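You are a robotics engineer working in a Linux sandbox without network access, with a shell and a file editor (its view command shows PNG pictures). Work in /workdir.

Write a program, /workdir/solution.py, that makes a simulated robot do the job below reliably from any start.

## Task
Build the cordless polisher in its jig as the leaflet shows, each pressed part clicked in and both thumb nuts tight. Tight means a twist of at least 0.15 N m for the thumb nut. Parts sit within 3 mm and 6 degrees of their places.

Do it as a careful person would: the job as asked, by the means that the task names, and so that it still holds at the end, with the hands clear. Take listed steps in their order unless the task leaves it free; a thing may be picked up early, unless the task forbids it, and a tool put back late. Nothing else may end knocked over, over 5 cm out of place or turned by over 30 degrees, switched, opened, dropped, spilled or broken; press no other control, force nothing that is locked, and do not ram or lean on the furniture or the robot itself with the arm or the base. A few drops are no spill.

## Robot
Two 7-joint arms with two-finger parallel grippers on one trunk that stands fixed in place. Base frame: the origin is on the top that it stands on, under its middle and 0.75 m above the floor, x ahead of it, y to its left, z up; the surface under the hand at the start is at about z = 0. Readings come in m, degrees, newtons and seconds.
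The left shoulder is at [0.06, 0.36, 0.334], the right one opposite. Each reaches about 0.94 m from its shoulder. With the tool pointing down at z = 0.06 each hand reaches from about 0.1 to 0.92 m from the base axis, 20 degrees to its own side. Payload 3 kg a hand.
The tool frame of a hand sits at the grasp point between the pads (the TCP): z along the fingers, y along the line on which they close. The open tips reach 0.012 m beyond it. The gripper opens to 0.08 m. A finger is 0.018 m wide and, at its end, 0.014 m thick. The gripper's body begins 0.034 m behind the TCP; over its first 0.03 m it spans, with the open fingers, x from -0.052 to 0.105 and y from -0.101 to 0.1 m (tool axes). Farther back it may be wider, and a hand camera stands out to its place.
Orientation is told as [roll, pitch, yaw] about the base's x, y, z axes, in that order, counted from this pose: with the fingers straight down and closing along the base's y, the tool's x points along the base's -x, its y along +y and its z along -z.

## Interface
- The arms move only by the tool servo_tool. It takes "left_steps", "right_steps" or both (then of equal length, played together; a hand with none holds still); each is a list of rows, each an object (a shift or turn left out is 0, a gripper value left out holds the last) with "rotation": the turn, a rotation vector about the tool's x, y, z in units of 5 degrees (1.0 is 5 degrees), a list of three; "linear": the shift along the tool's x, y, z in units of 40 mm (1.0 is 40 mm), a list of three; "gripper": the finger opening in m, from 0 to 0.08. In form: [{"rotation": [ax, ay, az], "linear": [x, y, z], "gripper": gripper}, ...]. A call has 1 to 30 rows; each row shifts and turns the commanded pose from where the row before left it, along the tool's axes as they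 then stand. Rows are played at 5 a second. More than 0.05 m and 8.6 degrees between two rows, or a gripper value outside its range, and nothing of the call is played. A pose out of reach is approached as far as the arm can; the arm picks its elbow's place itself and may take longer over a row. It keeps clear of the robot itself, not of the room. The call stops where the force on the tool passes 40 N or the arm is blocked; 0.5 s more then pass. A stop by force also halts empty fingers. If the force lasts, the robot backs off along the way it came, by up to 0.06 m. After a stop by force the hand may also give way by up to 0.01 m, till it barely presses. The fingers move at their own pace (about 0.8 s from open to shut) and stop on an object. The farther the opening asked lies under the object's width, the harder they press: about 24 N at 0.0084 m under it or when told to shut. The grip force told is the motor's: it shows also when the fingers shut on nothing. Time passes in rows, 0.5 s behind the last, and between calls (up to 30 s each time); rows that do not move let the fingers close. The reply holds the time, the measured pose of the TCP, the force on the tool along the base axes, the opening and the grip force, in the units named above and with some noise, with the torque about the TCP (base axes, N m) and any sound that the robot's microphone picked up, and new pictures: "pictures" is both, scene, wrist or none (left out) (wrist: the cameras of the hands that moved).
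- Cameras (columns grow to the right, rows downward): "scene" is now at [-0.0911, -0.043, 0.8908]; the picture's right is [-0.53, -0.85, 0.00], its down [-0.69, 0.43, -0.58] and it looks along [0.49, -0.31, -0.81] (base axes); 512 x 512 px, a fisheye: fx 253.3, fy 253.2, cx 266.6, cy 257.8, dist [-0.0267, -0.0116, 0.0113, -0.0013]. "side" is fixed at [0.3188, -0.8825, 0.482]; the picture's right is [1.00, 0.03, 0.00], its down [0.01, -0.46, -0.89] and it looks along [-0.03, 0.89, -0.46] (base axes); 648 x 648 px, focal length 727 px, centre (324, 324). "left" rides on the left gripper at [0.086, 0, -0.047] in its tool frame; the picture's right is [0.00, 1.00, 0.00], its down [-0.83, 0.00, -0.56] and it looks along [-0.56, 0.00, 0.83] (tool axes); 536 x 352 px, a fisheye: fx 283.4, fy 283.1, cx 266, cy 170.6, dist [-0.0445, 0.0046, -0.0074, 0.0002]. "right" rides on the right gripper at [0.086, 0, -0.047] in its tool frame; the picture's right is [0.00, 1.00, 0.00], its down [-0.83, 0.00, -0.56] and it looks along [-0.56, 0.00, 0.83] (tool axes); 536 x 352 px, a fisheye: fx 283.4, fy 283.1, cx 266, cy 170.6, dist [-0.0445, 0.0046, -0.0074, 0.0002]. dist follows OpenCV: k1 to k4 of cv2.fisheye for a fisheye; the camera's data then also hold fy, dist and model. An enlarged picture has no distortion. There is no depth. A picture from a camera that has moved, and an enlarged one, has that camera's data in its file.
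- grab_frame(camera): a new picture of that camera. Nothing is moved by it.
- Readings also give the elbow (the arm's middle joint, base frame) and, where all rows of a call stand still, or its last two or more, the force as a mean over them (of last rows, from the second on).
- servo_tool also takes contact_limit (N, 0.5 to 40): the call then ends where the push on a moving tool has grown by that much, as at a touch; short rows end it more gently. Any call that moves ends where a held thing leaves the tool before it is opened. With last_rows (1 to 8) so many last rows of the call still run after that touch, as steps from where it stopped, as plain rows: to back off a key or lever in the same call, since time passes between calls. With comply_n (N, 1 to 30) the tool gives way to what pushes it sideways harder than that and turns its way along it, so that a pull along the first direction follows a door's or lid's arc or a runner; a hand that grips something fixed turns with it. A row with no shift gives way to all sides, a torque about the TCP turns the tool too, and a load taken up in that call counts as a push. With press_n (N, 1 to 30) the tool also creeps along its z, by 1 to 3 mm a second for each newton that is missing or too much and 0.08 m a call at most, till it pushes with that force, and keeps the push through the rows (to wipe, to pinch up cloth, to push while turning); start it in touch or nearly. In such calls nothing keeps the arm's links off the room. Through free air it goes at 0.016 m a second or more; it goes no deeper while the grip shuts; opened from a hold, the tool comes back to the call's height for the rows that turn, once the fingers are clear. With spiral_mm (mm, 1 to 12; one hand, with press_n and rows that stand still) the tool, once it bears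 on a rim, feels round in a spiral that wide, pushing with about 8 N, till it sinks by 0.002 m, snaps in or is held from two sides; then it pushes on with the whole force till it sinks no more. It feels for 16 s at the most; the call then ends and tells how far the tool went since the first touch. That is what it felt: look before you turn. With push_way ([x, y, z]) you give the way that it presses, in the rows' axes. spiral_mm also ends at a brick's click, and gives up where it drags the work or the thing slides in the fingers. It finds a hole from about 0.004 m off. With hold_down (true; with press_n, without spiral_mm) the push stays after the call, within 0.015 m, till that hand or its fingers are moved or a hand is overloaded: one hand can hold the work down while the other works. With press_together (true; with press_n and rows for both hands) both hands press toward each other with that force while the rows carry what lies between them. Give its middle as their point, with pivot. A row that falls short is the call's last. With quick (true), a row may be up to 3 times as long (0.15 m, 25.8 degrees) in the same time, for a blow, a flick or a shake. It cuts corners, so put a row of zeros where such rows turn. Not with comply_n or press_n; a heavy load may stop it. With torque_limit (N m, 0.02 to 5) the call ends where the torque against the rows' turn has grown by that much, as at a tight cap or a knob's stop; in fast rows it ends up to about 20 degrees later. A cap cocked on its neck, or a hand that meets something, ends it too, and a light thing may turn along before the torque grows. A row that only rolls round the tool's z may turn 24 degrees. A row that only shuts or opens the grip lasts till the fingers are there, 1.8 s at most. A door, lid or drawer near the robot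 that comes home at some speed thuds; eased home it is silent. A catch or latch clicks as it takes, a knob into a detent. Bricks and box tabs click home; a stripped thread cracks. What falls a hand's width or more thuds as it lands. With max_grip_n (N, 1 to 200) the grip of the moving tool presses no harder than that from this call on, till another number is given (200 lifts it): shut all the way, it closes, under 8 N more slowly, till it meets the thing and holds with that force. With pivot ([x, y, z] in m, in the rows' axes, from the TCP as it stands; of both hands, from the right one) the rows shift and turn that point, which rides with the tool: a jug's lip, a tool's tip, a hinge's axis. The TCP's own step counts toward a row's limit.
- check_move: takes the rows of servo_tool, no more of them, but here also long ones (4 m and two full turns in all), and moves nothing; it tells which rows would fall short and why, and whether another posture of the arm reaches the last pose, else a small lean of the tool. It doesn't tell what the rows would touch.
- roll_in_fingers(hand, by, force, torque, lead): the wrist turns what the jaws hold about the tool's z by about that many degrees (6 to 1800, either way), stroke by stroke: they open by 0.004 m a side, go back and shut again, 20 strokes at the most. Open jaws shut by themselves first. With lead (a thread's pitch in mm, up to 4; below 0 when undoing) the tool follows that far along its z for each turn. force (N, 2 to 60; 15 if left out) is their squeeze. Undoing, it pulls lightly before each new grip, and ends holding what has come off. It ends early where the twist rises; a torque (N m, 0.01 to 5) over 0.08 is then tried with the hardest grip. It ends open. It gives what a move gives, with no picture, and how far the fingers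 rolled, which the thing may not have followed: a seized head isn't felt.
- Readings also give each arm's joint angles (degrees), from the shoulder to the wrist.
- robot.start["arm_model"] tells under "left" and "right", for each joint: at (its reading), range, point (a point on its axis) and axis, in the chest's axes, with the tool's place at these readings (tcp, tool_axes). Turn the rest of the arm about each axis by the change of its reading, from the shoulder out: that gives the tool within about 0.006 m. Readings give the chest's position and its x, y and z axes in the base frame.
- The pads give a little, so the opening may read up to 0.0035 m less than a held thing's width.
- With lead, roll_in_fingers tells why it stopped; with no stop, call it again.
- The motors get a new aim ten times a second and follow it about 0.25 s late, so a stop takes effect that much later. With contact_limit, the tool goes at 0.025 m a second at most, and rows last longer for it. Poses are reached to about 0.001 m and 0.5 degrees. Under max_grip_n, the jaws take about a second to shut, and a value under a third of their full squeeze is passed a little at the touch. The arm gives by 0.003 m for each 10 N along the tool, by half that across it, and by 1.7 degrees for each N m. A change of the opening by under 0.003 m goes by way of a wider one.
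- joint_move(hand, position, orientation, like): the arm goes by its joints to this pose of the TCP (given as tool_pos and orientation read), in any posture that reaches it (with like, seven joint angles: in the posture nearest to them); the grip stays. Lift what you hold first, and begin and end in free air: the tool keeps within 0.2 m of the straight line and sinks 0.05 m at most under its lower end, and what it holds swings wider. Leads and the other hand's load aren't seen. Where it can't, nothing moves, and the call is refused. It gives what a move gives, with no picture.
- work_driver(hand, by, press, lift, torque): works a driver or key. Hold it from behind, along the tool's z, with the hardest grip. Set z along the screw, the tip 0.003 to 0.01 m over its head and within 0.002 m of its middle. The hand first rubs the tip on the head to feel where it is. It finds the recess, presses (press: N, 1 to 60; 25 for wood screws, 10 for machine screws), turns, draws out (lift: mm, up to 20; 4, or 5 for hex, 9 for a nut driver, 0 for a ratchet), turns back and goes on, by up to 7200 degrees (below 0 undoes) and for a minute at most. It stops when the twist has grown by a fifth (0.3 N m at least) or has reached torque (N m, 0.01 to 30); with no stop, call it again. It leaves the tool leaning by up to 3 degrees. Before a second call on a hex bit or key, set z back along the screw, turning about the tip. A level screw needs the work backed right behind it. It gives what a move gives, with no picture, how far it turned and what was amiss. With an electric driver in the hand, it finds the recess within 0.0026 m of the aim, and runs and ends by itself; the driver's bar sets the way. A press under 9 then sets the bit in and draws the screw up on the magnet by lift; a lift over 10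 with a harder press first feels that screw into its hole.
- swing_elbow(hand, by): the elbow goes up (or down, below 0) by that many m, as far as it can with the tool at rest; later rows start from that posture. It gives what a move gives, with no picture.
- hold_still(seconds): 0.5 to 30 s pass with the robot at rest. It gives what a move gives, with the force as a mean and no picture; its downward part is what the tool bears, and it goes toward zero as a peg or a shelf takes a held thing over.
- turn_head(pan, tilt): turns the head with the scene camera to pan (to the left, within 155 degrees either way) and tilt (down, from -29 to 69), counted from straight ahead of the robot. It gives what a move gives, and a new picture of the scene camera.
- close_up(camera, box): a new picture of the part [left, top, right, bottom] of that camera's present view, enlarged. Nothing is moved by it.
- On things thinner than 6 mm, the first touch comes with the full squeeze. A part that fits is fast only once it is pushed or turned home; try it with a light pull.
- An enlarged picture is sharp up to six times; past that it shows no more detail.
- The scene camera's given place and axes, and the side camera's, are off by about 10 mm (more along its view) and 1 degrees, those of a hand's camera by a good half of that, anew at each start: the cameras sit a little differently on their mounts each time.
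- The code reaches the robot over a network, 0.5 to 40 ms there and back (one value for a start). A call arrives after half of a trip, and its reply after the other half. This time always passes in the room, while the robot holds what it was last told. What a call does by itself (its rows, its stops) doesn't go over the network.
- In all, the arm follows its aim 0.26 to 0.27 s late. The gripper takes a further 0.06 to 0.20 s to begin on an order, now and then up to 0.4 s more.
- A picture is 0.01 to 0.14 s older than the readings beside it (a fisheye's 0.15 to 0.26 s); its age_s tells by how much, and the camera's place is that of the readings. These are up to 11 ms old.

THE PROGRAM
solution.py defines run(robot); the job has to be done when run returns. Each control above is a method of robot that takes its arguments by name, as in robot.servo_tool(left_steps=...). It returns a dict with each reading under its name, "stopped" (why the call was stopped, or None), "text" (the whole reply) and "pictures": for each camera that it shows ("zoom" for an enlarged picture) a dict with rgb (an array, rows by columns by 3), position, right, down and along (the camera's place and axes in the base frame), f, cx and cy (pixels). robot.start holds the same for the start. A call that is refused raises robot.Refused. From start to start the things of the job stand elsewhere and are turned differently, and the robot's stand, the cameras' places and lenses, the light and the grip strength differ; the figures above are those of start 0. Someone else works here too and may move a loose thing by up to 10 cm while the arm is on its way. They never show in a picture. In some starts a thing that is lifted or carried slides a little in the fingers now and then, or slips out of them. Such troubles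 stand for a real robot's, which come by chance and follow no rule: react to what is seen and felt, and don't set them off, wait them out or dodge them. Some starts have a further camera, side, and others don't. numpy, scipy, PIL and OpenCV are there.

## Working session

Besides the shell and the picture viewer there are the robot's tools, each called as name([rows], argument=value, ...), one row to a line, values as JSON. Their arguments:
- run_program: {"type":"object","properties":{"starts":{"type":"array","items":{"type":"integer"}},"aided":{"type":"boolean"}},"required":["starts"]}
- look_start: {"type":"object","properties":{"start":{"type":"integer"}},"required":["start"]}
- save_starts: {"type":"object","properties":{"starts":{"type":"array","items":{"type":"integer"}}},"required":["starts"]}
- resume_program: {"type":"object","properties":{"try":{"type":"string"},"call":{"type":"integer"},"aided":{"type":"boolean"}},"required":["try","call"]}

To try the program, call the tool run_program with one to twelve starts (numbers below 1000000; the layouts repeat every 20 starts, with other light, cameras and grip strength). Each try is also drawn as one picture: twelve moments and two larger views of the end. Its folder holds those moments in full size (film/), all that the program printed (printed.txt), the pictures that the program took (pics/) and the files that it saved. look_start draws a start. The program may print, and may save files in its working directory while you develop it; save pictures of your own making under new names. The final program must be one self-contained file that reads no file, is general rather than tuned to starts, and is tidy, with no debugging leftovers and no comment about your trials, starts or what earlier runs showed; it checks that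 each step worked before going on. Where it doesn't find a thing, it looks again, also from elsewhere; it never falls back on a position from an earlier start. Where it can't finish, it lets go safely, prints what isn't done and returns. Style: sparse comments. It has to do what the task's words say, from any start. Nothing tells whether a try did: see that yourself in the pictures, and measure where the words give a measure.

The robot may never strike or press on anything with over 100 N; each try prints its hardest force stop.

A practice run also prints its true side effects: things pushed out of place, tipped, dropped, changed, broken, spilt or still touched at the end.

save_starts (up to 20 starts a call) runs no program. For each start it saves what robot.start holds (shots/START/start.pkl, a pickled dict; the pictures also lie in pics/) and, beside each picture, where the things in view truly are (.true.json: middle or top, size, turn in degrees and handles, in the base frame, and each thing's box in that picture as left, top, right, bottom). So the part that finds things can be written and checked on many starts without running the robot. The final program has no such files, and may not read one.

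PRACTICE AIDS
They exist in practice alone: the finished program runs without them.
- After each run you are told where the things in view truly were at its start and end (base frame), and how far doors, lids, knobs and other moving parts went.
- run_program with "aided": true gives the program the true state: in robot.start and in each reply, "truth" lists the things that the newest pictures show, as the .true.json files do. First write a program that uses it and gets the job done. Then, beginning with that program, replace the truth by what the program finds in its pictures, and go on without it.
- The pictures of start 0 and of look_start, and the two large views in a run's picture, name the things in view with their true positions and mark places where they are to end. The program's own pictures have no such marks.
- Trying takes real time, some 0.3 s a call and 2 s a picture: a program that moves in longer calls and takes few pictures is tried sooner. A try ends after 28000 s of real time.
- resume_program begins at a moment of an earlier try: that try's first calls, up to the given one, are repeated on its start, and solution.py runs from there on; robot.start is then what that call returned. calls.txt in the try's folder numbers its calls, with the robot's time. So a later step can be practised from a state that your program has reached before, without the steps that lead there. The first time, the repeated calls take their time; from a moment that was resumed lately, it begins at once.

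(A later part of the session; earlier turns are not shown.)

```bash
cd /workdir; cat dev/p2_arm.py
```

```text
# ---------------------------------------------------------------- the arms

TIP = 12.2
HAND_BOXES = [(32, 32, 101), (52, 0, 35), (0, 105, 18)]  # behind, ahead, aside; all from 34 above the TCP


class Trouble(Exception):
    pass


def hand_pose(position, yaw, lean=0.0):
    return pose(position, rot('ZY', [yaw, lean]) @ DOWN)


def clearance(tool, opening, points, load=None):
    """The least distance from the hand with its load, or from their way down, to any of the points."""
    x, y, z = apply(np.linalg.inv(tool), points).T
    y = abs(y)
    boxes = [(b, a, -w, w, -34) for b, a, w in HAND_BOXES]
    boxes += [(w, w, opening / 2, opening / 2 + t, end) for w, t, end in ((9, 15, TIP), (10, 20, -4), (11, 27, -16))]
    if load is not None:
        boxes.append((-load[:, 0].min(), load[:, 0].max(), 0, abs(load[:, 1]).max(), load[:, 2].max()))
    gaps = [np.linalg.norm(np.maximum([np.maximum(-behind - x, x - ahead), np.maximum(near - y, y - far), z - end], 0), axis=0)
            for behind, ahead, near, far, end in boxes]
    return float(np.min(gaps, initial=100))


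class Link:
    """The robot, its latest readings and what it has heard."""

    def __init__(self, robot):
        self.robot, self.reply = robot, dict(robot.start)
        self.events = set()

    def __call__(self, control, **arguments):
        DEV.count += 1  #DEV
        try:
            reply = getattr(self.robot, control)(**arguments)
        except self.robot.Refused as refusal:
            raise Trouble(f'{control} was refused: {refusal}')
        self.reply.update(reply)
        for line in reply['text'].splitlines():
            if line.startswith('heard'):
                self.events.update(sound for sound in ('snap', 'pop') if sound in line)
        if 'left the tool' in (reply['stopped'] or ''):
            self.events.add('left the tool')
        DEV.note(self, control, arguments, reply)  #DEV
        return reply

    def noticed(self, event):
        """Whether this has happened since it was last asked. A part snaps home and pops loose."""
        came = event in self.events
        self.events.discard(event)
        return came


class Arm:
    """Each arm works across the robot's middle, as neither can reach down beside its own foot."""

    def __init__(self, link, hand):
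        self.link, self.hand = link, hand
        self.side = 1 if hand == 'right' else -1
        self.foot = np.array([60.0, -360.0 * self.side])
        self.lens = link.robot.start['pictures'][hand]
        self.mount, self.white = np.zeros(6), None

    def reading(self, name):
        return np.array(self.link.reply[f'{self.hand}_{name}'], float)

    @property
    def tool(self):
        return pose(self.reading('tool_pos') * 1000, rot('xyz', self.reading('orientation')) @ DOWN)

    @property
    def gap(self):
        return float(self.reading('finger_gap')) * 1000

    def unwound(self, yaw):
        return self.side * (wrap(self.side * yaw - 95) + 95)

    def angles(self, T):
        yaw, lean, roll = Rot.from_matrix(T[:3, :3] @ DOWN).as_euler('ZYX', degrees=True)
        return np.array([self.unwound(yaw), lean, roll])

    def bearing(self, point):
        """The direction from the arm's foot to a point, counted toward the far side."""
        return np.degrees(np.arctan2(self.side * (point[1] - self.foot[1]), point[0] - self.foot[0]))

    def path(self, goals, step=40.0, turn=8.0):
        """The poses from here through the goals, at most a step and a turn apart."""
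        path = [self.tool]
        for goal in goals:
            start, a, b = path[-1][:3, 3], self.angles(path[-1]), self.angles(goal)
            count = int(np.ceil(max(np.linalg.norm(goal[:3, 3] - start) / step, np.linalg.norm(b - a) / turn, 1) - 0.01))
            path += [pose(start + k * (goal[:3, 3] - start), rot('ZYX', a + k * (b - a)) @ DOWN)
                     for k in np.arange(1, count + 1) / count]
        return path

    def rows(self, goals, step=40.0, turn=8.0):
        path = self.path(goals, step, turn)
        changes = [np.linalg.inv(before) @ after for before, after in zip(path, path[1:])]
        return [{'linear': (change[:3, 3] / 40).tolist(),
                 'rotation': (Rot.from_matrix(change[:3, :3]).as_rotvec(degrees=True) / 5).tolist()} for change in changes]

    def plumb(self, drop, step):
        """Rows straight down (up below 0) that leave the rest of the commanded pose alone."""
        count = int(np.ceil(abs(drop) / step))
        return [{'linear': (-self.tool[2, :3] * drop / count / 40).tolist()} for _ in range(count)]

    def play(self, rows, **options):
        """Plays rows. True if a touch or a twist that was asked for ended them; other stops are trouble."""
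        for i in range(0, len(rows), 30):
            stopped = self.link('servo_tool', **{f'{self.hand}_steps': rows[i:i + 30]}, **options)['stopped']
            if stopped and (not options or any(word in stopped for word in ('left the', 'slipped', 'blocked'))):
                raise Trouble(stopped)
            if stopped:
                return True
        return False

    def reaches(self, goals):
        return 'every row is in reach' in self.link('check_move', **{f'{self.hand}_steps': self.rows(goals, 120, 40)})['text']

    def move(self, *goals, step=40.0, opening=None, rest=0):
        rows = self.rows(goals, step)
        if opening is not None:
            rows[0]['gripper'] = min(opening, 80) / 1000
        for _ in range(2):
            self.play(rows + [{}] * rest)
            short = np.linalg.norm(self.tool[:3, 3] - goals[-1][:3, 3])
            if short > 4: log('   SHORT', self.tool[:3, 3] - goals[-1][:3, 3], self.reading('joint angles'), [l for l in self.link.reply['text'].splitlines() if not l.startswith(('left', 'right', 'chest', 'head'))])  #DEV
            if short < 7:
                return
            if short > 40:
                break
            rows = self.rows(goals[-1:], 10)
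        raise Trouble('the arm fell short')

    def settle(self, goal, points=((0, 0, TIP),), within=0.3):
        """Corrects the pose until the given points of the tool are over their places."""
        for tries_left in range(5, -1, -1):
            off = apply(goal, points) - apply(self.tool, points)
            if abs(off).max() > 8:
                raise Trouble('the arm fell short')
            if not tries_left or np.hypot(*off[:, :2].T).max() < within + 0.06 * (5 - tries_left):
                log('   settle', 5 - tries_left, off.ravel())  #DEV
                return
            self.play([{name: [0.7 * v for v in values] for name, values in row.items()} for row in self.rows([goal])])

    def descend(self, z, limit, step=1.5):
        """Goes straight down to a height. True if it met something on the way."""
        drop = self.tool[2, 3] - z
        return drop > 0.1 and self.play(self.plumb(drop, step), contact_limit=limit)

    def feel_for_hole(self):
        before = self.tool
        self.play([{}] * 5, press_n=6, spiral_mm=3)
        log('   SPIRAL', (self.tool - before)[:3, 3])  #DEV
        if np.hypot(*(self.tool - before)[:2, 3]) > 4.5:
            raise Trouble('the hand slid off while feeling for the hole')

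    def rise(self, z, gently=0.0):
        height = z - self.tool[2, 3]
        if height > 1:
            gently = min(gently, height)
            self.play(self.plumb(-gently, 5) + self.plumb(gently - height, 30))

    def grip(self, opening):
        self.play([{'gripper': min(opening, 80) / 1000}])

    def holds(self, width):
        return abs(self.gap - width + 1) < 4 and self.reading('gripper_force') > 3

    def swing(self, T, like):
        self.link('joint_move', hand=self.hand, position=(T[:3, 3] / 1000).tolist(), like=like,
                  orientation=Rot.from_matrix(T[:3, :3] @ DOWN).as_euler('xyz', degrees=True).tolist())

    def over_work(self, z):
        return hand_pose([300, 130 * self.side, z], 90 * self.side)

    def come(self, z):
        """Goes over the work with the elbow up."""
        T = self.over_work(z)
        turn = self.bearing(T[:3, 3])
        self.swing(T, [turn, 5, 0, 122, 0, 53, turn - 90])

    def park(self):
        if self.side * self.tool[1, 3] > 150:
            self.move(self.over_work(self.tool[2, 3]))
        self.swing(hand_pose([200, -800 * self.side, 500], 0), [0, -36, -53, 111, -28, 92, -48])

    def picture(self, u, v, half):
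        height, width = self.lens['rgb'].shape[:2]
        u, v = int(np.clip(u, half, width - half)), int(np.clip(v, half, height - half))
        for _ in range(3):
            before = self.tool
            time.sleep(0.3)  # a picture is up to 0.26 s older than its readings
            reply = self.link('close_up', camera=self.hand, box=[u - half, v - half, u + half, v + half])
            if np.linalg.norm((self.tool - before)[:3, 3]) < 0.45:
                break
            log('   moving', (self.tool - before)[:3, 3])  #DEV
        view = View(reply['pictures']['zoom'], self.tool[:3, 3], self.mount, self.white)
        DEV.keep(self, view)  #DEV
        return view

    def look(self, point, radius):
        """An enlarged picture of what lies within `radius` of a point."""
        d = apply(np.linalg.inv(self.tool @ nudged(pose(CAMERA_AT, CAMERA_AXES), self.mount, CAMERA_AXES)), point)
        return self.picture(*to_pixels(self.lens, d), int(np.clip(self.lens['f'] * radius / np.linalg.norm(d), 45, 140)))

    def look_between_fingers(self):
        return self.picture(self.lens['cx'], np.inf, 115)

    def look_around(self):
        return self.picture(self.lens['cx'], 0, 140)
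```

```bash
cd /workdir; sed -n 1,380p dev/p3_job.py
```

```text
# ---------------------------------------------------------------- the job

@dataclass(eq=False)
class Step:
    """Heights are those of the part's underside above the mat, except `tip`, which counts from that underside."""
    name: str
    kind: str
    u: float          # place along the housing
    seat: float
    entry: float      # where it would stand on the rim of its seat, or on its pin
    width: float      # between the fingers
    tip: float        # fingertips when it is held
    clicks: bool = False
    pin: Shape = None
    turns: tuple = (0, 180)   # hand's yaw against the housing when it is put in
    offset: float = 0.0       # grip along the part
    leans: tuple = (0, -8, -16)

    @property
    def height(self):
        return max(solid[:, 2].max() for solid in SHAPES[self.kind].solids)


STEPS = [
    Step('ball bearing', 'bearing', SPINDLE_U, 4, 10, 26, 6, turns=(90, 270)),
    Step('geared spindle', 'spindle', SPINDLE_U, 4.3, 15, 8, 34, True),
    Step('spindle bush', 'bush', SPINDLE_U, 20.3, 62.3, 18, 3, pin=SPINDLE_PIN),
    Step('motor', 'motor', POCKETS['motor'][0], 4, 11, 28, 7, turns=(0,), offset=-11, leans=(-8, -16)),
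    Step('switch', 'switch', POCKETS['switch'][0], 4, 11, 24, 11, True),
    Step('speed control', 'speed', POCKETS['speed'][0], 4, 11, 36, 12, True),
    Step('battery pack', 'battery', POCKETS['battery'][0], 4, 11, 38, 11),
    Step('top shell', 'lid', 0, RIM_Z, 41, 56, 9, leans=(0,)),
    Step('first thumb nut', 'nut', STUD_US[0], LID_Z, 47, 19.5, 3, pin=STUD_PIN, leans=(0,)),
    Step('second thumb nut', 'nut', STUD_US[1], LID_Z, 47, 19.5, 3, pin=STUD_PIN, leans=(0,)),
    Step('power button', 'button', POCKETS['switch'][0], 38.2, 47, 17, 3, True, STEM_PIN),
    Step('speed wheel', 'wheel', POCKETS['speed'][0], 38.7, 47, 16, 3, True, STEM_PIN),
    Step('balance ring', 'ring', SPINDLE_U, LID_Z, 62.3, 32, 3, pin=SPINDLE_PIN),
    Step('backing plate', 'plate', SPINDLE_U, 50, 62.3, 50, 8, True, SPINDLE_PIN),
    Step('polishing pad', 'pad', SPINDLE_U, 71, 77, 56, 8, True, PLATE_PIN),
]
JIG = np.vstack([HOUSING.lines[:, :3], fill(264, 46, FLOOR_Z, step=5)] + [circle(3, 47, u) for u in STUD_US]
                + [fill(164, 10, 12, step=4) + [0, v, 0] for v in (-34, 34)]
                + [fill(11, 34, 12, u, 4) for u in (-143.5, 143.5)])
HOVER = 85.0
LIKELY, SURE = 0.58, 0.85


def bulk(kind):
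    """Points on the upper side of a part."""
    shape = SHAPES[kind]
    points = np.vstack([shape.face, *shape.solids] + [rim[::3, :3] for rim in shape.rims])
    return np.vstack([points, fill(274, 56, 24, step=5)]) if kind == 'lid' else points


def aligned(kind, T, like):
    """The same pose of a part, counted with the heading nearest to that of `like`."""
    period = SHAPES[kind].period
    return flat(T[:3, 3], heading(like) + (wrap(heading(T) - heading(like), period) if period else 0))


def alike(kind, a, b):
    return np.linalg.norm((a - b)[:3, 3]) < 4 and abs(wrap(heading(aligned(kind, a, b)) - heading(b))) < 5


def near(a, b):
    return np.hypot(*(a - b)[:2, 3]) < 12


def levelled(step, T):
    """The upright pose that has the gripped stretch of a leaning part in the same place."""
    waist = (step.tip + 3) * UP
    return flat(apply(T, waist) - waist, heading(T))


class Missed(Trouble):
    pass


class Lost(Trouble):
    pass


class Job:
    def __init__(self, robot):
        self.link = Link(robot)
        self.arms = [Arm(self.link, hand) for hand in ('left', 'right')]
        self.arm = self.housing = None
        self.sightings = {kind: [] for kind in SHAPES}
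        self.homes = {}       # where the parts lay at first
        self.fixtures = []
        self.done = []
        self.held = None      # pose of the part in the hand
        self.lost = None      # where the part in work is to be looked for
        self.stuck = None     # a step whose part could not be pressed home
        self.setbacks = 0

    @property
    def mat(self):
        return self.housing[2, 3]

    def seat(self, step):
        return self.housing @ flat([step.u, 0, step.seat])

    # -------------------------------------------------------- getting about

    def use(self, arm):
        if arm is not self.arm:
            if self.arm:
                self.arm.rise(300)
                self.arm.park()
            self.arm = arm
            arm.come(330)
        elif abs(arm.reading('joint angles')[[2, 4]]).max() > 25 and self.held is None:
            arm.rise(160)
            arm.come(200)

    def arms_for(self, place):
        return sorted(self.arms, key=lambda arm: -np.linalg.norm(place[:2] - arm.foot) - 150 * (arm is self.arm))

    def safe_height(self):
        tallest = max([62] + [step.seat + step.height for step in self.done])
        below = TIP if self.held is None else max(TIP, np.linalg.norm(self.held[:3, 3]))
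        return (6 if self.housing is None else self.mat) + tallest + 12 + below

    def way_to(self, goal):
        z, here = self.safe_height(), self.arm.tool
        way = [at_height(here, z)] * int(here[2, 3] < z - 3) + [at_height(goal, z)] * int(goal[2, 3] < z - 3)
        return way + [goal]

    def obstacles(self, but=None):
        points = [apply(self.housing, JIG)] + [apply(holder, circle(12, 10)) for holder in self.fixtures]
        points += [apply(self.seat(step), bulk(step.kind)) for step in self.done]
        points += [apply(T, bulk(kind)) for kind in SHAPES for T in self.wanted(kind) if but is None or not near(T, but)]
        return np.vstack(points)

    def carry(self, step, goal):
        """Takes the held part to a pose of the hand, well clear of what lies on the way and beyond the mat."""
        arm, load = self.arm, apply(self.held, np.vstack([bulk(step.kind), np.zeros(3)]))
        beyond = apply(self.housing, fill(1200, 120, 95, step=12) + [0, -172 * np.sign(self.housing[1, 0]), 0])
        points = np.vstack([self.obstacles(), beyond])
        path, heights = arm.path([at_height(goal, arm.tool[2, 3])], 20), []
        for T in path:
            about = points[np.hypot(*(points - T[:3, 3])[:, :2].T) < 170]
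            z = self.mat + 16 + load[:, 2].max()
            while z < 250 and clearance(at_height(T, z), step.width, about, load) < 9:
                z += 3
            heights.append(z)
        heights[-1] = max(heights[-1], goal[2, 3])
        way = [at_height(T, max(heights[max(i - 1, 0):i + 2])) for i, T in enumerate(path)]
        log('   carry', np.array([T[2, 3] for T in way]).round().astype(int).tolist())  #DEV
        arm.rise(way[0][2, 3], gently=15)
        arm.move(*way[1:], goal, step=24, rest=1)

    # -------------------------------------------------------- finding things

    def begin(self):
        for arm in self.arms:
            arm.rise(420)
        self.arms[1].park()
        guess = self.first_glance()
        for arm in self.arms:
            self.use(arm)
            self.measure_housing(guess if self.housing is None else self.housing)
            for u in (70, 190, 300):
                for kind, merit, T in self.survey(u, 0, [kind for kind in SHAPES if not self.sure_of(kind)]):
                    self.remember(kind, merit, T)
        self.homes = {kind: self.wanted(kind) for kind in SHAPES}
        for kind, known in self.sightings.items():
            del known[len(self.homes[kind]):]

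    def first_glance(self):
        for pan, tilt in ((0, 67), (-30, 60), (30, 60), (0, 50)):
            guess = spot_housing(View(self.link('turn_head', pan=pan, tilt=tilt)['pictures']['scene']))
            if guess is not None:
                return guess
        raise Trouble('the lower shell was not found')

    def outward(self, housing):
        """The housing's middle, with x along it toward this arm's side."""
        return housing @ flat([0, 0, 0], 0 if housing[1, 0] * self.arm.side > 0 else 180)

    def visit(self, way):
        """Follows a way with the open hand, if the arm can."""
        if not self.arm.reaches(way):
            return False
        try:
            self.arm.move(*way, opening=80, rest=2)
        except Trouble as trouble:
            log('TROUBLE visit', trouble)  #DEV
            self.arm.rise(200)
            self.arm.come(200)
            return False
        return True

    def view_of(self, target, radius, yaw, lean=0):
        """Takes the hand's camera to face a place. Gives its picture, or None if the arm does not get there."""
        axes = hand_pose(target, yaw, lean)[:3, :3]
        way = self.way_to(pose(target - axes @ (CAMERA_AT + 185 * CAMERA_AXES[:, 2]), axes))
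        return self.arm.look(target, radius) if self.visit(way) else None

    def measure_housing(self, guess):
        arm, views, poses = self.arm, [], []
        stations = [(60, -90, 0), (65, 0, -20), (-60, 0, 15), (-60, 90, 0)]
        for u, turn, lean in stations + [(0, turn + 20, lean) for _, turn, lean in stations]:
            line = self.outward(guess)
            tag('cal')  #DEV
            view = self.view_of(apply(line, [u, 0, 12]), 78, heading(line) + turn * arm.side, lean)
            T, support = find_housing(view, guess) if view else (None, 0)
            if support < 0.4:
                continue
            log('cal view', desc(T), round(support, 2))  #DEV
            views.append((view, support))
            poses.append(T)
            guess = T
            if len(views) >= 4:
                arm.mount, housing, supports = calibrate([v for v, _ in views], poses, None if self.housing is None else self.mat)
                log('CAL', arm.hand, arm.mount, desc(housing), np.array(supports))  #DEV
                kept = [together / alone for together, (_, alone) in zip(supports, views)]
                if min(kept) > 0.8:
                    break
                del views[np.argmin(kept)], poses[np.argmin(kept)]
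        else:
            raise Trouble(f'the {arm.hand} camera could not measure the lower shell')
        views = [view for view, _ in views]
        if self.housing is None:
            arm.mount, housing, _ = calibrate(views, poses, self.feel_mat(housing))
            log('CAL', arm.hand, arm.mount, desc(housing), np.array(_))  #DEV
        self.housing = housing
        beside = np.vstack([fill(200, 6, 0, step=4) + [0, v, 0] for v in (-50, 50)])
        arm.white = np.median(np.vstack([view.colours(apply(housing, beside)) for view in views]), 0)

    def feel_mat(self, housing):
        """The mat's height, from a touch on the floor of the battery pocket."""
        arm, floor = self.arm, apply(housing, [POCKETS['battery'][0], 0, FLOOR_Z + TIP])
        goal = hand_pose(floor + 8 * UP, heading(self.outward(housing)))
        arm.move(*self.way_to(goal), step=25, opening=0)
        touched = arm.descend(floor[2] - 4, 4, 1)
        off = arm.tool[2, 3] - floor[2]
        log('   floor', touched, '%.2f' % (housing[2, 3] + off), arm.reading('force'))  #DEV
        arm.rise(self.safe_height())
        arm.grip(80)
        return housing[2, 3] + off * (touched and abs(off) < 2.5)

    def measure_studs(self):
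        """Sets the housing's pose by its two studs."""
        found = []
        for u in STUD_US:
            foot = self.housing @ flat([u, 0, 0])
            goal = hand_pose(foot[:3, 3] + (45 + HOVER) * UP, heading(self.outward(self.housing)))
            self.arm.move(*self.way_to(goal), rest=2)
            found.append(self.find_pin(STUD_PIN, foot, 42))
        if all(T is not None for T in found):
            first, second = (T[:3, 3] for T in found)
            way = (first - second) / np.linalg.norm(first - second)
            self.housing = flat((first + second - sum(STUD_US) * way) / 2, np.degrees(np.arctan2(way[1], way[0])))
            log('   studs', desc(self.housing), '%.1f' % np.linalg.norm(first - second))  #DEV

    def find_pin(self, shape, foot, height):
        tag('pin', height, foot)  #DEV
        T, support = fit([self.arm.look(foot[:3, 3] + height * UP, 25)], shape, foot, [2, 2, 0, 0, 0, 0])
        log('   pin', round(support, 2), (T - foot)[:2, 3], T[:2, 3])  #DEV
        return T if support > 0.55 else None

    def survey(self, u, v, kinds):
        """Looks out along the mat from a place given against the housing. Gives (kind, merit, pose) of what it sees."""
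        line = self.outward(self.housing)
        way = self.way_to(hand_pose(apply(line, [u, v, 185]), heading(line)))
        if not kinds or not self.visit(way):
            return []
        tag('survey')  #DEV
        view = self.arm.look_around()
        origin = view.camera[:3, 3]
        middle = np.r_[origin[:2] + line[:2, 0] * 0.55 * origin[2], self.mat]
        return [(kind, merit, T) for kind in kinds for merit, T in find(view, kind, middle, 0.7 * origin[2])]

    def taken(self, kind, merit, T):
        """Whether a spot is known to hold something else."""
        others = [self.seat(step) for step in self.done if abs(self.seat(step)[2, 3] - T[2, 3]) < 8 and step.kind != 'lid']
        others += [other for known in self.sightings.values() for better, other in known if better >= merit]
        return any(near(T, other) for other in others + self.fixtures * (kind != 'spindle'))

    def remember(self, kind, merit, T):
        """Each spot is taken for the part that it looks most like."""
        if merit >= LIKELY and not self.taken(kind, merit, T):
            self.forget(T)
            self.sightings[kind] = sorted(self.sightings[kind] + [(merit, T)], key=lambda known: -known[0])

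    def forget(self, T):
        for known in self.sightings.values():
            known[:] = [(merit, other) for merit, other in known if not near(T, other)]

    def sure_of(self, kind):
        return sum(merit > SURE for merit, _ in self.sightings[kind]) >= sum(step.kind == kind for step in STEPS)

    def wanted(self, kind):
        return [T for _, T in self.sightings[kind][:sum(s.kind == kind and s not in self.done for s in STEPS)]]

    def hunt(self, step, place, reach):
        """Looks at a place from two sides for a part that may stand anyhow. True if it is there."""
        self.use(self.arms_for(place)[0])
        arm, views, seat = self.arm, [], self.seat(step)
        levels = [0]
        if np.hypot(*(apply(self.housing, JIG) - place)[:, :2].T).min() < reach:
            levels += [RIM_Z] + [LID_Z] * (step.seat >= RIM_Z)
        target = np.r_[place[:2], self.mat + 10 + np.mean(levels)]
        tag('hunt', step.kind, target)  #DEV
        for twist, lean in ((10, 0), (100, 0), (55, 0), (-40, -20), (40, -20), (0, -35), (145, 0)):
            if len(views) < 2:
                view = self.view_of(target, reach + 15 + 60 * (step.kind == 'lid'), arm.side * (arm.bearing(place) + twist), lean)
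                views += [view] if view else []
        if len(views) < 2:
            return False
        expected = [moved(seat, rise * UP) for rise in np.arange(0, step.entry - step.seat + 2, 2)]
        for merit, T in find_in_space(views, step.kind, [np.r_[place[:2], self.mat + z] for z in levels], reach, expected):
            log('   hunt', round(merit, 2), desc(T), 'tilt %.1f' % tilt(T), DEV.truth(step, T))  #DEV
            if merit >= LIKELY - 0.08 and not self.taken(step.kind, merit, T):
                on_mat = abs(T[2, 3] - self.mat) < 1.5 and tilt(T) < 8
                if tilt(T) < 4 or on_mat:
                    T = flat(T[:3, 3], heading(T))
                if on_mat:
                    T = fit(views, SHAPES[step.kind], at_height(T, self.mat), [2, 2, 0, 0, 0, 2 * bool(SHAPES[step.kind].period)])[0]
                self.remember(step.kind, 1.0, T)
                return True
        return False

    def search(self, step):
        """Looks for a part around where it was last, and then all over."""
        place, self.lost = self.lost, None
        if place is not None and self.hunt(step, place, 55):
            return
        place = self.seat(step)[:3, 3] if place is None else place
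        for arm in self.arms_for(place):
            self.use(arm)
            stations = [(u, v * arm.side) for u in (50, 180, 300, 400) for v in (0, 75, -60)]
            line = self.outward(self.housing)
            for u, v in sorted(stations, key=lambda s: np.linalg.norm(apply(line, [s[0] + 20, 2 * s[1], 0]) - place)):
                self.use(arm)
                seen = [T for kind, merit, T in self.survey(u, v, [step.kind]) if merit > 0.45 and not self.taken(kind, merit, T)]
                if seen and self.hunt(step, seen[0][:3, 3], 20):
                    return
        raise Lost(f'the {step.name} was not found')

    def locate(self, step):
        if self.lost is not None or not self.sightings[step.kind]:
            self.search(step)
        return min(self.wanted(step.kind), key=lambda T: np.linalg.norm((T - self.seat(step))[:2, 3]))

    def look_at(self, step, T):
        radius = min(np.hypot(*bulk(step.kind)[:, :2].T).max(), 60)
        return self.arm.look(T[:3, 3] + step.height / 2 * UP, radius + step.height / 3 + 12)

    def inspect(self, step, T):
        """A close look at a loose part. Gives its pose, or None if it is not where it was seen before."""
        tag('inspect', step.kind, T)  #DEV
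        found = find(self.look_at(step, T), step.kind, T[:3, 3], 8, T)
        log('   inspect', [(round(float(m), 2), desc(T), DEV.truth(step, T)) for m, T in found[:1]], np.array([m for m, T in found[1:3]]))  #DEV
        found = [seen for merit, seen in found if merit > max(LIKELY - 0.08, found[0][0] - 0.1) and alike(step.kind, seen, T)]
        return aligned(step.kind, found[0], T) if found else None

    # -------------------------------------------------------- picking up

    def placing_turn(self, step):
        arm, along = self.arm, heading(self.housing)
        if step.kind == 'nut':
            return self.stroke_start(step) - along
        return min(step.turns, key=lambda turn: abs(arm.side * arm.unwound(along + turn) - 120))

    def grasp(self, step, T, yaw, lean, lift=0):
        height = step.tip + lift + TIP * np.cos(np.radians(lean)) + 9 * abs(np.sin(np.radians(lean)))
        return hand_pose(apply(levelled(step, T), [step.offset, 0, height]), yaw, lean)

    def plan(self, step, T):
        """The best grasp that is free and in reach, as (yaw, lean, lift, opening), or None."""
        arm, points, options = self.arm, self.obstacles(T), []
        points = points[np.hypot(*(points - T[:3, 3])[:, :2].T) < 125]
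        shape = SHAPES[step.kind]
        yaws = heading(T) + self.placing_turn(step) + np.arange(0, 360, shape.period) if shape.period else np.arange(0, 360, 15)
        lifts = [0] + [lift for lift in (2, 4, 6) if step.tip + lift < min(step.height, shape.face[0, 2]) - 2.4]
```

```bash
cd /workdir; sed -n 380,740p dev/p3_job.py
```

```text
        lifts = [0] + [lift for lift in (2, 4, 6) if step.tip + lift < min(step.height, shape.face[0, 2]) - 2.4]
        for yaw, lean, lift, spare in product(yaws, step.leans, lifts, (14, 8)):
            tool = self.grasp(step, T, yaw, lean, lift)
            cant = abs(tool[:3, 1] @ T[:3, 2])
            opening = step.width + spare + 12 * cant
            room = clearance(tool, opening, points)
            twist = arm.side * arm.unwound(yaw) - arm.bearing(T[:3, 3])
            outreach = apply(tool, [[105, 0, -40], [0, 101, -40], [0, -101, -40]])[:, 0].max() - self.housing[0, 3]
            if room > 0.8 and -105 < twist < 195:
                cost = max(0, 7 - room) + abs(lean) / 4 + abs(twist - 50) / 50 + (14 - spare) / 3 + max(0, outreach - 110) / 20
                options.append((cost + 25 * cant + (lift and 10 + lift), yaw, lean, lift, opening))
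        tried, barely = set(), None
        for _, yaw, lean, lift, opening in sorted(options):
            tool = self.grasp(step, T, yaw, lean, lift)
            way = self.way_to(moved(tool, HOVER * UP)) + [tool]
            if (yaw, lean) not in tried and arm.reaches(way):
                log('   plan', round(arm.unwound(yaw), 1), lean, lift, round(opening, 1), 'tried', len(tried), 'room %.1f' % clearance(tool, opening, points))  #DEV
                if arm.reaches(way + [moved(tool, shift) for shift in ([-3, 3, -1.5], [-3, -3, -1.5])]):
                    return yaw, lean, lift, opening
                barely = barely or (yaw, lean, lift, opening)
            tried.add((yaw, lean))
        return barely

    def approach(self, step):
        """Brings the open fingers over the part. Gives the part's pose, the grasp and by how much it is a shallow one."""
        for first in (True, False):
            T = self.locate(step)
            self.lost = T[:3, 3]
            for arm in self.arms_for(T[:3, 3]):
                self.use(arm)
                choice = self.plan(step, T)
                if choice:
                    break
            self.forget(T)
            if not choice:
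                raise Lost(f'no way was found to take the {step.name}')
            yaw, lean, lift, opening = choice
            arm.move(*self.way_to(moved(self.grasp(step, T, yaw, lean), HOVER * UP)), opening=opening, rest=2)
            seen = T if tilt(T) > 4 else self.inspect(step, T)
            if seen is not None or not first:
                break
        seen = T if seen is None else seen
        tool = self.grasp(step, seen, yaw + heading(seen) - heading(T), lean, lift)
        above = moved(tool, (min(step.height - step.tip, 14) + 4 + step.width / 2 * np.sin(np.radians(tilt(T)))) * UP)
        arm.move(above, step=25)
        arm.settle(above, within=0.6)
        return seen, tool, lift

    def pick(self, step):
        T, tool, lift = self.approach(step)
        arm = self.arm
        if arm.descend(tool[2, 3], 5, 4) and arm.tool[2, 3] > tool[2, 3] + 2:
            raise Trouble(f'the fingers met something on their way to the {step.name}')
        arm.grip(0)
        self.link.events -= {'left the tool', 'snap'}
        log('   grip', (arm.tool - tool)[:3, 3], 'gap %.1f' % arm.gap, arm.reading('gripper_force'))  #DEV
        if not arm.holds(step.width):
            raise Trouble(f'the fingers did not close on the {step.name}')
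        upright = flat(levelled(step, T)[:3, 3], arm.angles(arm.tool)[0] - self.placing_turn(step))
        self.held, self.lost = np.linalg.inv(arm.tool) @ upright, None
        self.held[1, 3] = 0
        if not self.setbacks:
            self.homes[step.kind].insert(0, T)
            self.fixtures += [T] * (step.kind == 'spindle')
        if (lift or tilt(T) > 4) and self.setbacks < 5:
            raise Trouble(f'the {step.name} has to be set down and taken afresh')

    def set_down(self, step):
        """Puts the held part on a place that it or another part has left."""
        arm, points = self.arm, self.obstacles()
        radius = min(np.hypot(*bulk(step.kind)[:, :2].T).max(), 30)
        for home in sum(self.homes.values(), self.homes[step.kind]):
            free = np.hypot(*(points - home[:3, 3])[:, :2].T).min() > radius + 2 or step.kind == 'spindle'
            choice = free and self.plan(step, home)
            if choice:
                goal = self.grasp(step, home, *choice[:2])
                goal = moved(goal, home[:3, 3] - (goal @ self.held)[:3, 3])
                self.carry(step, moved(goal, 20 * UP))
                arm.settle(moved(goal, 20 * UP))
                arm.descend(goal[2, 3] - 8, 4, 3)
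                if step.kind == 'spindle' and arm.tool[2, 3] > goal[2, 3] + 4:
                    arm.feel_for_hole()
                return

    # -------------------------------------------------------- putting in

    def check_hold(self, step, trust=0.5):
        """Makes sure that the part is still between the fingers, and follows it if it has slid."""
        if not self.arm.holds(step.width):
            raise Trouble(f'the {step.name} is no longer held properly')
        tag('hold', step.kind, self.held)  #DEV
        view, shape = self.arm.look_between_fingers(), SHAPES[step.kind]

        def seen(drop, pitch, give):
            guess = view.tool @ pose([0, 0, drop], rot('y', pitch)) @ self.held
            T, support = fit([view], shape, guess, [2, 0.3, 2, 0, give, 0.5 * bool(shape.period)], axes=view.tool[:3, :3])
            return support * min(1, Match(view, shape, T, 0.5).seen / in_view), np.linalg.inv(view.tool) @ T
        in_view = Match(view, shape, view.tool @ self.held, 0.5).seen
        support, held = seen(0, 0, 0)
        log('   hold', round(support, 2), (held - self.held)[:3, 3], DEV.truth(step, view.tool @ self.held))  #DEV
        if support < 0.7:
            slid = max((seen(drop, pitch, 3) for drop in (0, 3, 6, 9) for pitch in (0, -12, 12)), key=lambda s: s[0])
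            log('   hold alt', round(slid[0], 2), (slid[1] - self.held)[:3, 3], '%.1f' % tilt(slid[1] @ np.linalg.inv(self.held)))  #DEV
            if slid[0] > support + 0.2:
                support, held = slid
        shift = (held - self.held)[:3, 3] * [1, 0, 1]
        if self.setbacks < 2 and step.kind != 'spindle' and (support < 0.45 or tilt(held @ np.linalg.inv(self.held)) > 4):
            raise Trouble(f'the {step.name} has turned in the fingers')
        if support > 0.45 and np.linalg.norm(shift) > 1:
            self.held = moved(self.held, (shift[2] + 0.6 * shift[0]) * UP if shift[2] > 1.5 else trust * shift)

    def aim(self, step):
        """Looks where exactly the part has to go."""
        arm, seat = self.arm, self.seat(step)
        if step.kind == 'lid':
            self.measure_studs()
            return self.seat(step)
        over = self.grasp(step, seat, heading(seat) + self.placing_turn(step), 0)
        arm.move(*self.way_to(at_height(over, self.mat + step.entry + HOVER + step.tip)), rest=2,
                 opening=60 if self.held is None else None)
        if step.pin:
            T = self.find_pin(step.pin, at_height(seat, self.mat), step.entry - 5)
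            return seat if T is None else at_height(T, seat[2, 3])
        tag('seat', step.kind, self.housing)  #DEV
        T, support = fit([arm.look(seat[:3, 3], 55)], HOUSING, self.housing, [1, 1, 0, 0, 0, 0.1], (1.5, 1.2, 0.8, 0.5, 0.5))
        log('   housing', round(support, 2), desc(T))  #DEV
        if support > 0.22:
            self.housing = T
        return self.seat(step)

    def insert(self, step, seat, trust=0.5):
        """Puts the held part in as far as the fingers can take it. Gives how high it then stands over its seat."""
        arm = self.arm

        def hand_at(height, shift=(0, 0)):
            return seat @ flat([*shift, height - step.seat]) @ np.linalg.inv(self.held)

        def lower(to, limit, step=1.5):
            return arm.descend(hand_at(to)[2, 3], limit, step)

        def height():
            return arm.tool[2, 3] - hand_at(0)[2, 3]
        self.carry(step, hand_at(step.entry + 13))
        self.check_hold(step, trust)
        if step.kind in ('plate', 'pad'):
            arm.grip(arm.gap - 3.6)  # lets the part slide in the fingers when its catch snatches it
            log('   eased', arm.gap, arm.reading('gripper_force'))  #DEV
        lowest = max(step.seat - 2.5, RIM_Z + 0.8 - step.tip)
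        ends = apply(self.held, [[u, 0, 0] for u in ((110, -124) if step.kind == 'lid' else (0,))])
        # A part that is held off its middle would turn in the fingers if it were dragged round.
        for shift in ((0, 0), (-1, 0), (1, 0), (0, 0.9), (0, -0.9)) if step.offset else ((0, 0),):
            arm.rise(hand_at(step.entry + 4)[2, 3])
            arm.move(hand_at(step.entry + 4, shift), step=10)
            arm.settle(hand_at(step.entry + 4, shift), ends)
            blocked = lower(max(step.entry - 4, lowest), 4) and height() > step.entry - 1.5
            log('   entry %.1f' % (height() - step.entry), blocked, arm.reading('force'))  #DEV
            if not blocked:
                break
        if blocked and not step.offset:
            arm.feel_for_hole()
        if blocked and height() > step.entry - 1.8:
            raise Missed(f'the {step.name} did not go in')
        for tries_left in () if step.kind == 'nut' else (2, 1, 0):
            lower(max(step.seat + 4, lowest), 6, 3)
            lower(lowest, 8)
            log('   seat %.1f' % (height() - step.seat), arm.reading('force'), (arm.tool - hand_at(0))[:2, 3])  #DEV
            if height() < step.seat + 5 or step.clicks and 'snap' in self.link.events:
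                break
            if not tries_left or step.offset:
                raise Missed(f'the {step.name} stuck on its way in')
            arm.feel_for_hole()
        if step.clicks and 'snap' not in self.link.events:
            lower(lowest, 16)
            log('   seat harder %.1f' % (height() - step.seat), arm.reading('force'))  #DEV
        return height() - step.seat

    def release(self, step):
        self.held = None
        self.arm.grip(step.width + 9)
        self.arm.rise(self.mat + step.seat + step.height + TIP + 12, gently=10)

    def tamp(self, step, limits=(8, 14, 22)):
        """Presses a part home with the fingertips. Gives how high it then stands over its seat."""
        opening, height = {'bush': (11, step.height), 'ring': (11, step.height), 'plate': (18, 21.2)}.get(step.kind, (0, step.height))
        arm, top = self.arm, apply(self.seat(step), [70 * (step.kind == 'lid'), 0, height + TIP])
        along = heading(self.housing)
        goal = hand_pose(top + 12 * UP, along + 90 * round((arm.angles(arm.tool)[0] - along) / 90))
        if near(arm.tool, goal) and arm.tool[2, 3] < goal[2, 3] + 10:
            arm.move(goal, opening=opening, rest=3)
        else:
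            arm.move(*self.way_to(goal), opening=opening)
        arm.settle(goal, within=0.8)
        for limit in limits:
            arm.descend(top[2] - 6, limit)
            proud = arm.tool[2, 3] - top[2]
            log('   tamp', step.kind, limit, '%.1f' % proud, arm.reading('force'))  #DEV
            if proud < 0.8:
                break
        arm.rise(goal[2, 3])
        return proud

    def looks_placed(self, step):
        arm, seat = self.arm, self.seat(step)
        goal = moved(arm.tool, seat[:3, 3] + (step.height + HOVER) * UP - arm.tool[:3, 3])
        arm.move(*self.way_to(goal), opening=60, rest=2)
        tag('placed', step.kind, seat)  #DEV
        view, shape = self.look_at(step, seat), SHAPES[step.kind]
        T, support = fit([view], shape, seat, [1, 1, 0, 0, 0, 0.5 * bool(shape.period)])
        log('   placed', round(support, 2), (T - seat)[:2, 3], '%.2f' % wrap(heading(T) - heading(seat)), 'app %.2f' % appearance(view, step.kind, T), DEV.truth(step, seat))  #DEV
        return support * appearance(view, step.kind, T) > 0.5 and np.linalg.norm((T - seat)[:3, 3]) < 2.8

    # -------------------------------------------------------- thumb nuts

    def stroke_start(self, step):
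        arm = self.arm
        return arm.side * arm.bearing(self.seat(step)[:3, 3]) + (190 if arm.side > 0 else 100)

    def regrip(self, step, stud, yaw, tip, opening):
        """Lets go of the nut, turns back clear of the stems beside it and takes hold again."""
        arm = self.arm
        back = yaw - arm.angles(arm.tool)[0]
        arm.play([{'gripper': (step.width + 6.5) / 1000}, {}] + arm.plumb(arm.tool[2, 3] - self.mat - 62, 10) + roll(-back))
        goal = hand_pose(np.r_[stud, self.mat + tip + TIP], yaw)
        arm.play(arm.rows([goal]) + [{}, {'gripper': opening / 1000}])

    def screw(self, step, stud):
        """Runs down and tightens the nut that the fingers hold on its stud."""
        arm, start = self.arm, self.stroke_start(step)
        self.held = None
        arm.play([{}] * 4, press_n=4, comply_n=2)
        for torque in (0.22, 0.22, 0.18):
            for stroke in range(10):
                if stroke:
                    self.regrip(step, stud, start, 42, step.width - 5)
                stopped = arm.play(roll(280, 0.8 if stroke else 1.2), torque_limit=0.1)
                log('   stroke', stroke, stopped, arm.tool[:3, 3], round(arm.angles(arm.tool)[0]), 'gap %.1f' % arm.gap, arm.reading('gripper_force'))  #DEV
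                if not arm.holds(step.width):
                    raise Trouble(f'the {step.name} is not between the fingers')
                if stopped:
                    break
            self.regrip(step, stud, heading(self.outward(self.housing)) + 30, 39.5, 0)
            reply = self.link('roll_in_fingers', hand=arm.hand, by=120, force=24, torque=torque, lead=1.0)
            log('   roll', [l for l in reply['text'].splitlines() if 'rolled' in l or 'stopped' in l])  #DEV
            if 'rose to the torque' in reply['text']:
                return
            self.regrip(step, stud, start, 42, step.width - 5)
        raise Trouble(f'the {step.name} did not get tight')

    def take_on_stud(self, step, T):
        goal = hand_pose(T[:3, 3] + (step.tip + 2 + TIP) * UP, self.stroke_start(step))
        self.arm.move(*self.way_to(moved(goal, 15 * UP)), opening=step.width + 7)
        self.arm.settle(moved(goal, 15 * UP))
        self.arm.descend(goal[2, 3], 5, 4)
        self.arm.grip(step.width - 5)

    # -------------------------------------------------------- the steps

    def secure(self, always=False):
        """Presses every stack of clicked parts again for as long as one of them is heard to pop loose."""
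        stacks = [[step for step in self.done if step.u == u and step.clicks] for u in (SPINDLE_U, 0, -27)]
        for _ in range(4):
            if not self.link.noticed('pop') and not always:
                return
            always = False
            for stack in filter(None, stacks):
                if self.tamp(stack[-1], (10, 20)) > 2.5:
                    raise Trouble(f'the {stack[-1].name} stands too high')
        raise Trouble('a pressed part keeps coming loose')

    def on_seat(self, step, T):
        seat = self.seat(step)
        turned = abs(wrap(heading(aligned(step.kind, T, seat)) - heading(seat)))
        return np.hypot(*(T - seat)[:2, 3]) < 3 and tilt(T) < 10 and turned < 4 and T[2, 3] < self.mat + step.entry - 0.5

    def build(self, step):
        T = self.locate(step)
        self.use(self.arms_for(T[:3, 3])[0])
        if self.on_seat(step, T) and (step is not self.stuck or step.kind == 'nut'):
            self.forget(T)
            seat, proud = T, np.inf
            if step.kind == 'nut':
                self.take_on_stud(step, T)
        else:
            seat = self.aim(step)
            self.pick(step)
            try:
                proud = self.insert(step, seat)
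            except Missed:
                log('   MISSED')  #DEV
                self.arm.rise(self.safe_height(), gently=30)
                seat = self.aim(step)
                proud = self.insert(step, seat, trust=1)
        self.lost = seat[:3, 3]
        if step.kind == 'nut':
            self.screw(step, seat[:2, 3])
            proud = 0
        if proud < np.inf:
            self.release(step)
        if proud > 1.2 or step.clicks and 'snap' not in self.link.events or not self.looks_placed(step):
            if abs(self.tamp(step)) > 2:
                self.stuck = step
                raise Trouble(f'the {step.name} is not in its place')
        self.lost = None
        self.done.append(step)

    def recover(self, step):
        """Frees the hand; a part that it still holds is set down. Notes where the part is to be looked for."""
        arm = self.arm
        if self.held is not None:
            try:
                if arm.gap > 3 and arm.reading('gripper_force') > 3 and not self.link.events & {'left the tool', 'snap'}:
                    self.set_down(step)
            except Trouble as trouble:
                print(f'{step.name}: {trouble}')
            self.held, self.lost = None, (arm.tool @ self.held)[:3, 3]
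        if arm.gap > 2:
            arm.grip(max(arm.gap + 6, step.width + 9))
        arm.rise(self.safe_height(), gently=20)

    def run(self):
        if not DEV.restore(self):  #DEV
          self.begin()
        for step in STEPS:
            if step in self.done: continue  #DEV
            DEV.save(self, step)  #DEV
            self.setbacks = 0
            while step not in self.done:
                try:
                    self.build(step)
                except Trouble as trouble:
                    print(f'{step.name}: {trouble}')
                    log('TROUBLE', trouble)  #DEV
                    self.recover(step)
                    self.setbacks += 4 if isinstance(trouble, Lost) else 1
                    if self.setbacks > 7:
                        raise
            self.secure(always=step is STEPS[-1])
            DEV.after(self, step)  #DEV


def roll(angle, lead=0.0):
    """Rows that turn the tool clockwise about its own axis while it advances by `lead`."""
    count = int(np.ceil(abs(angle) / 23.9))
    return [{'rotation': [0, 0, angle / count / 5], 'linear': [0, 0, lead / count / 40]} for _ in range(count)]


def run(robot):
    job = Job(robot)
    try:
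        job.run()
    except Exception as trouble:
        log(__import__('traceback').format_exc())  #DEV
        print('Stopped:', trouble)
        print('Not done:', ', '.join(step.name for step in STEPS if step not in job.done))
    if job.arm:
        job.arm.rise(250)
```

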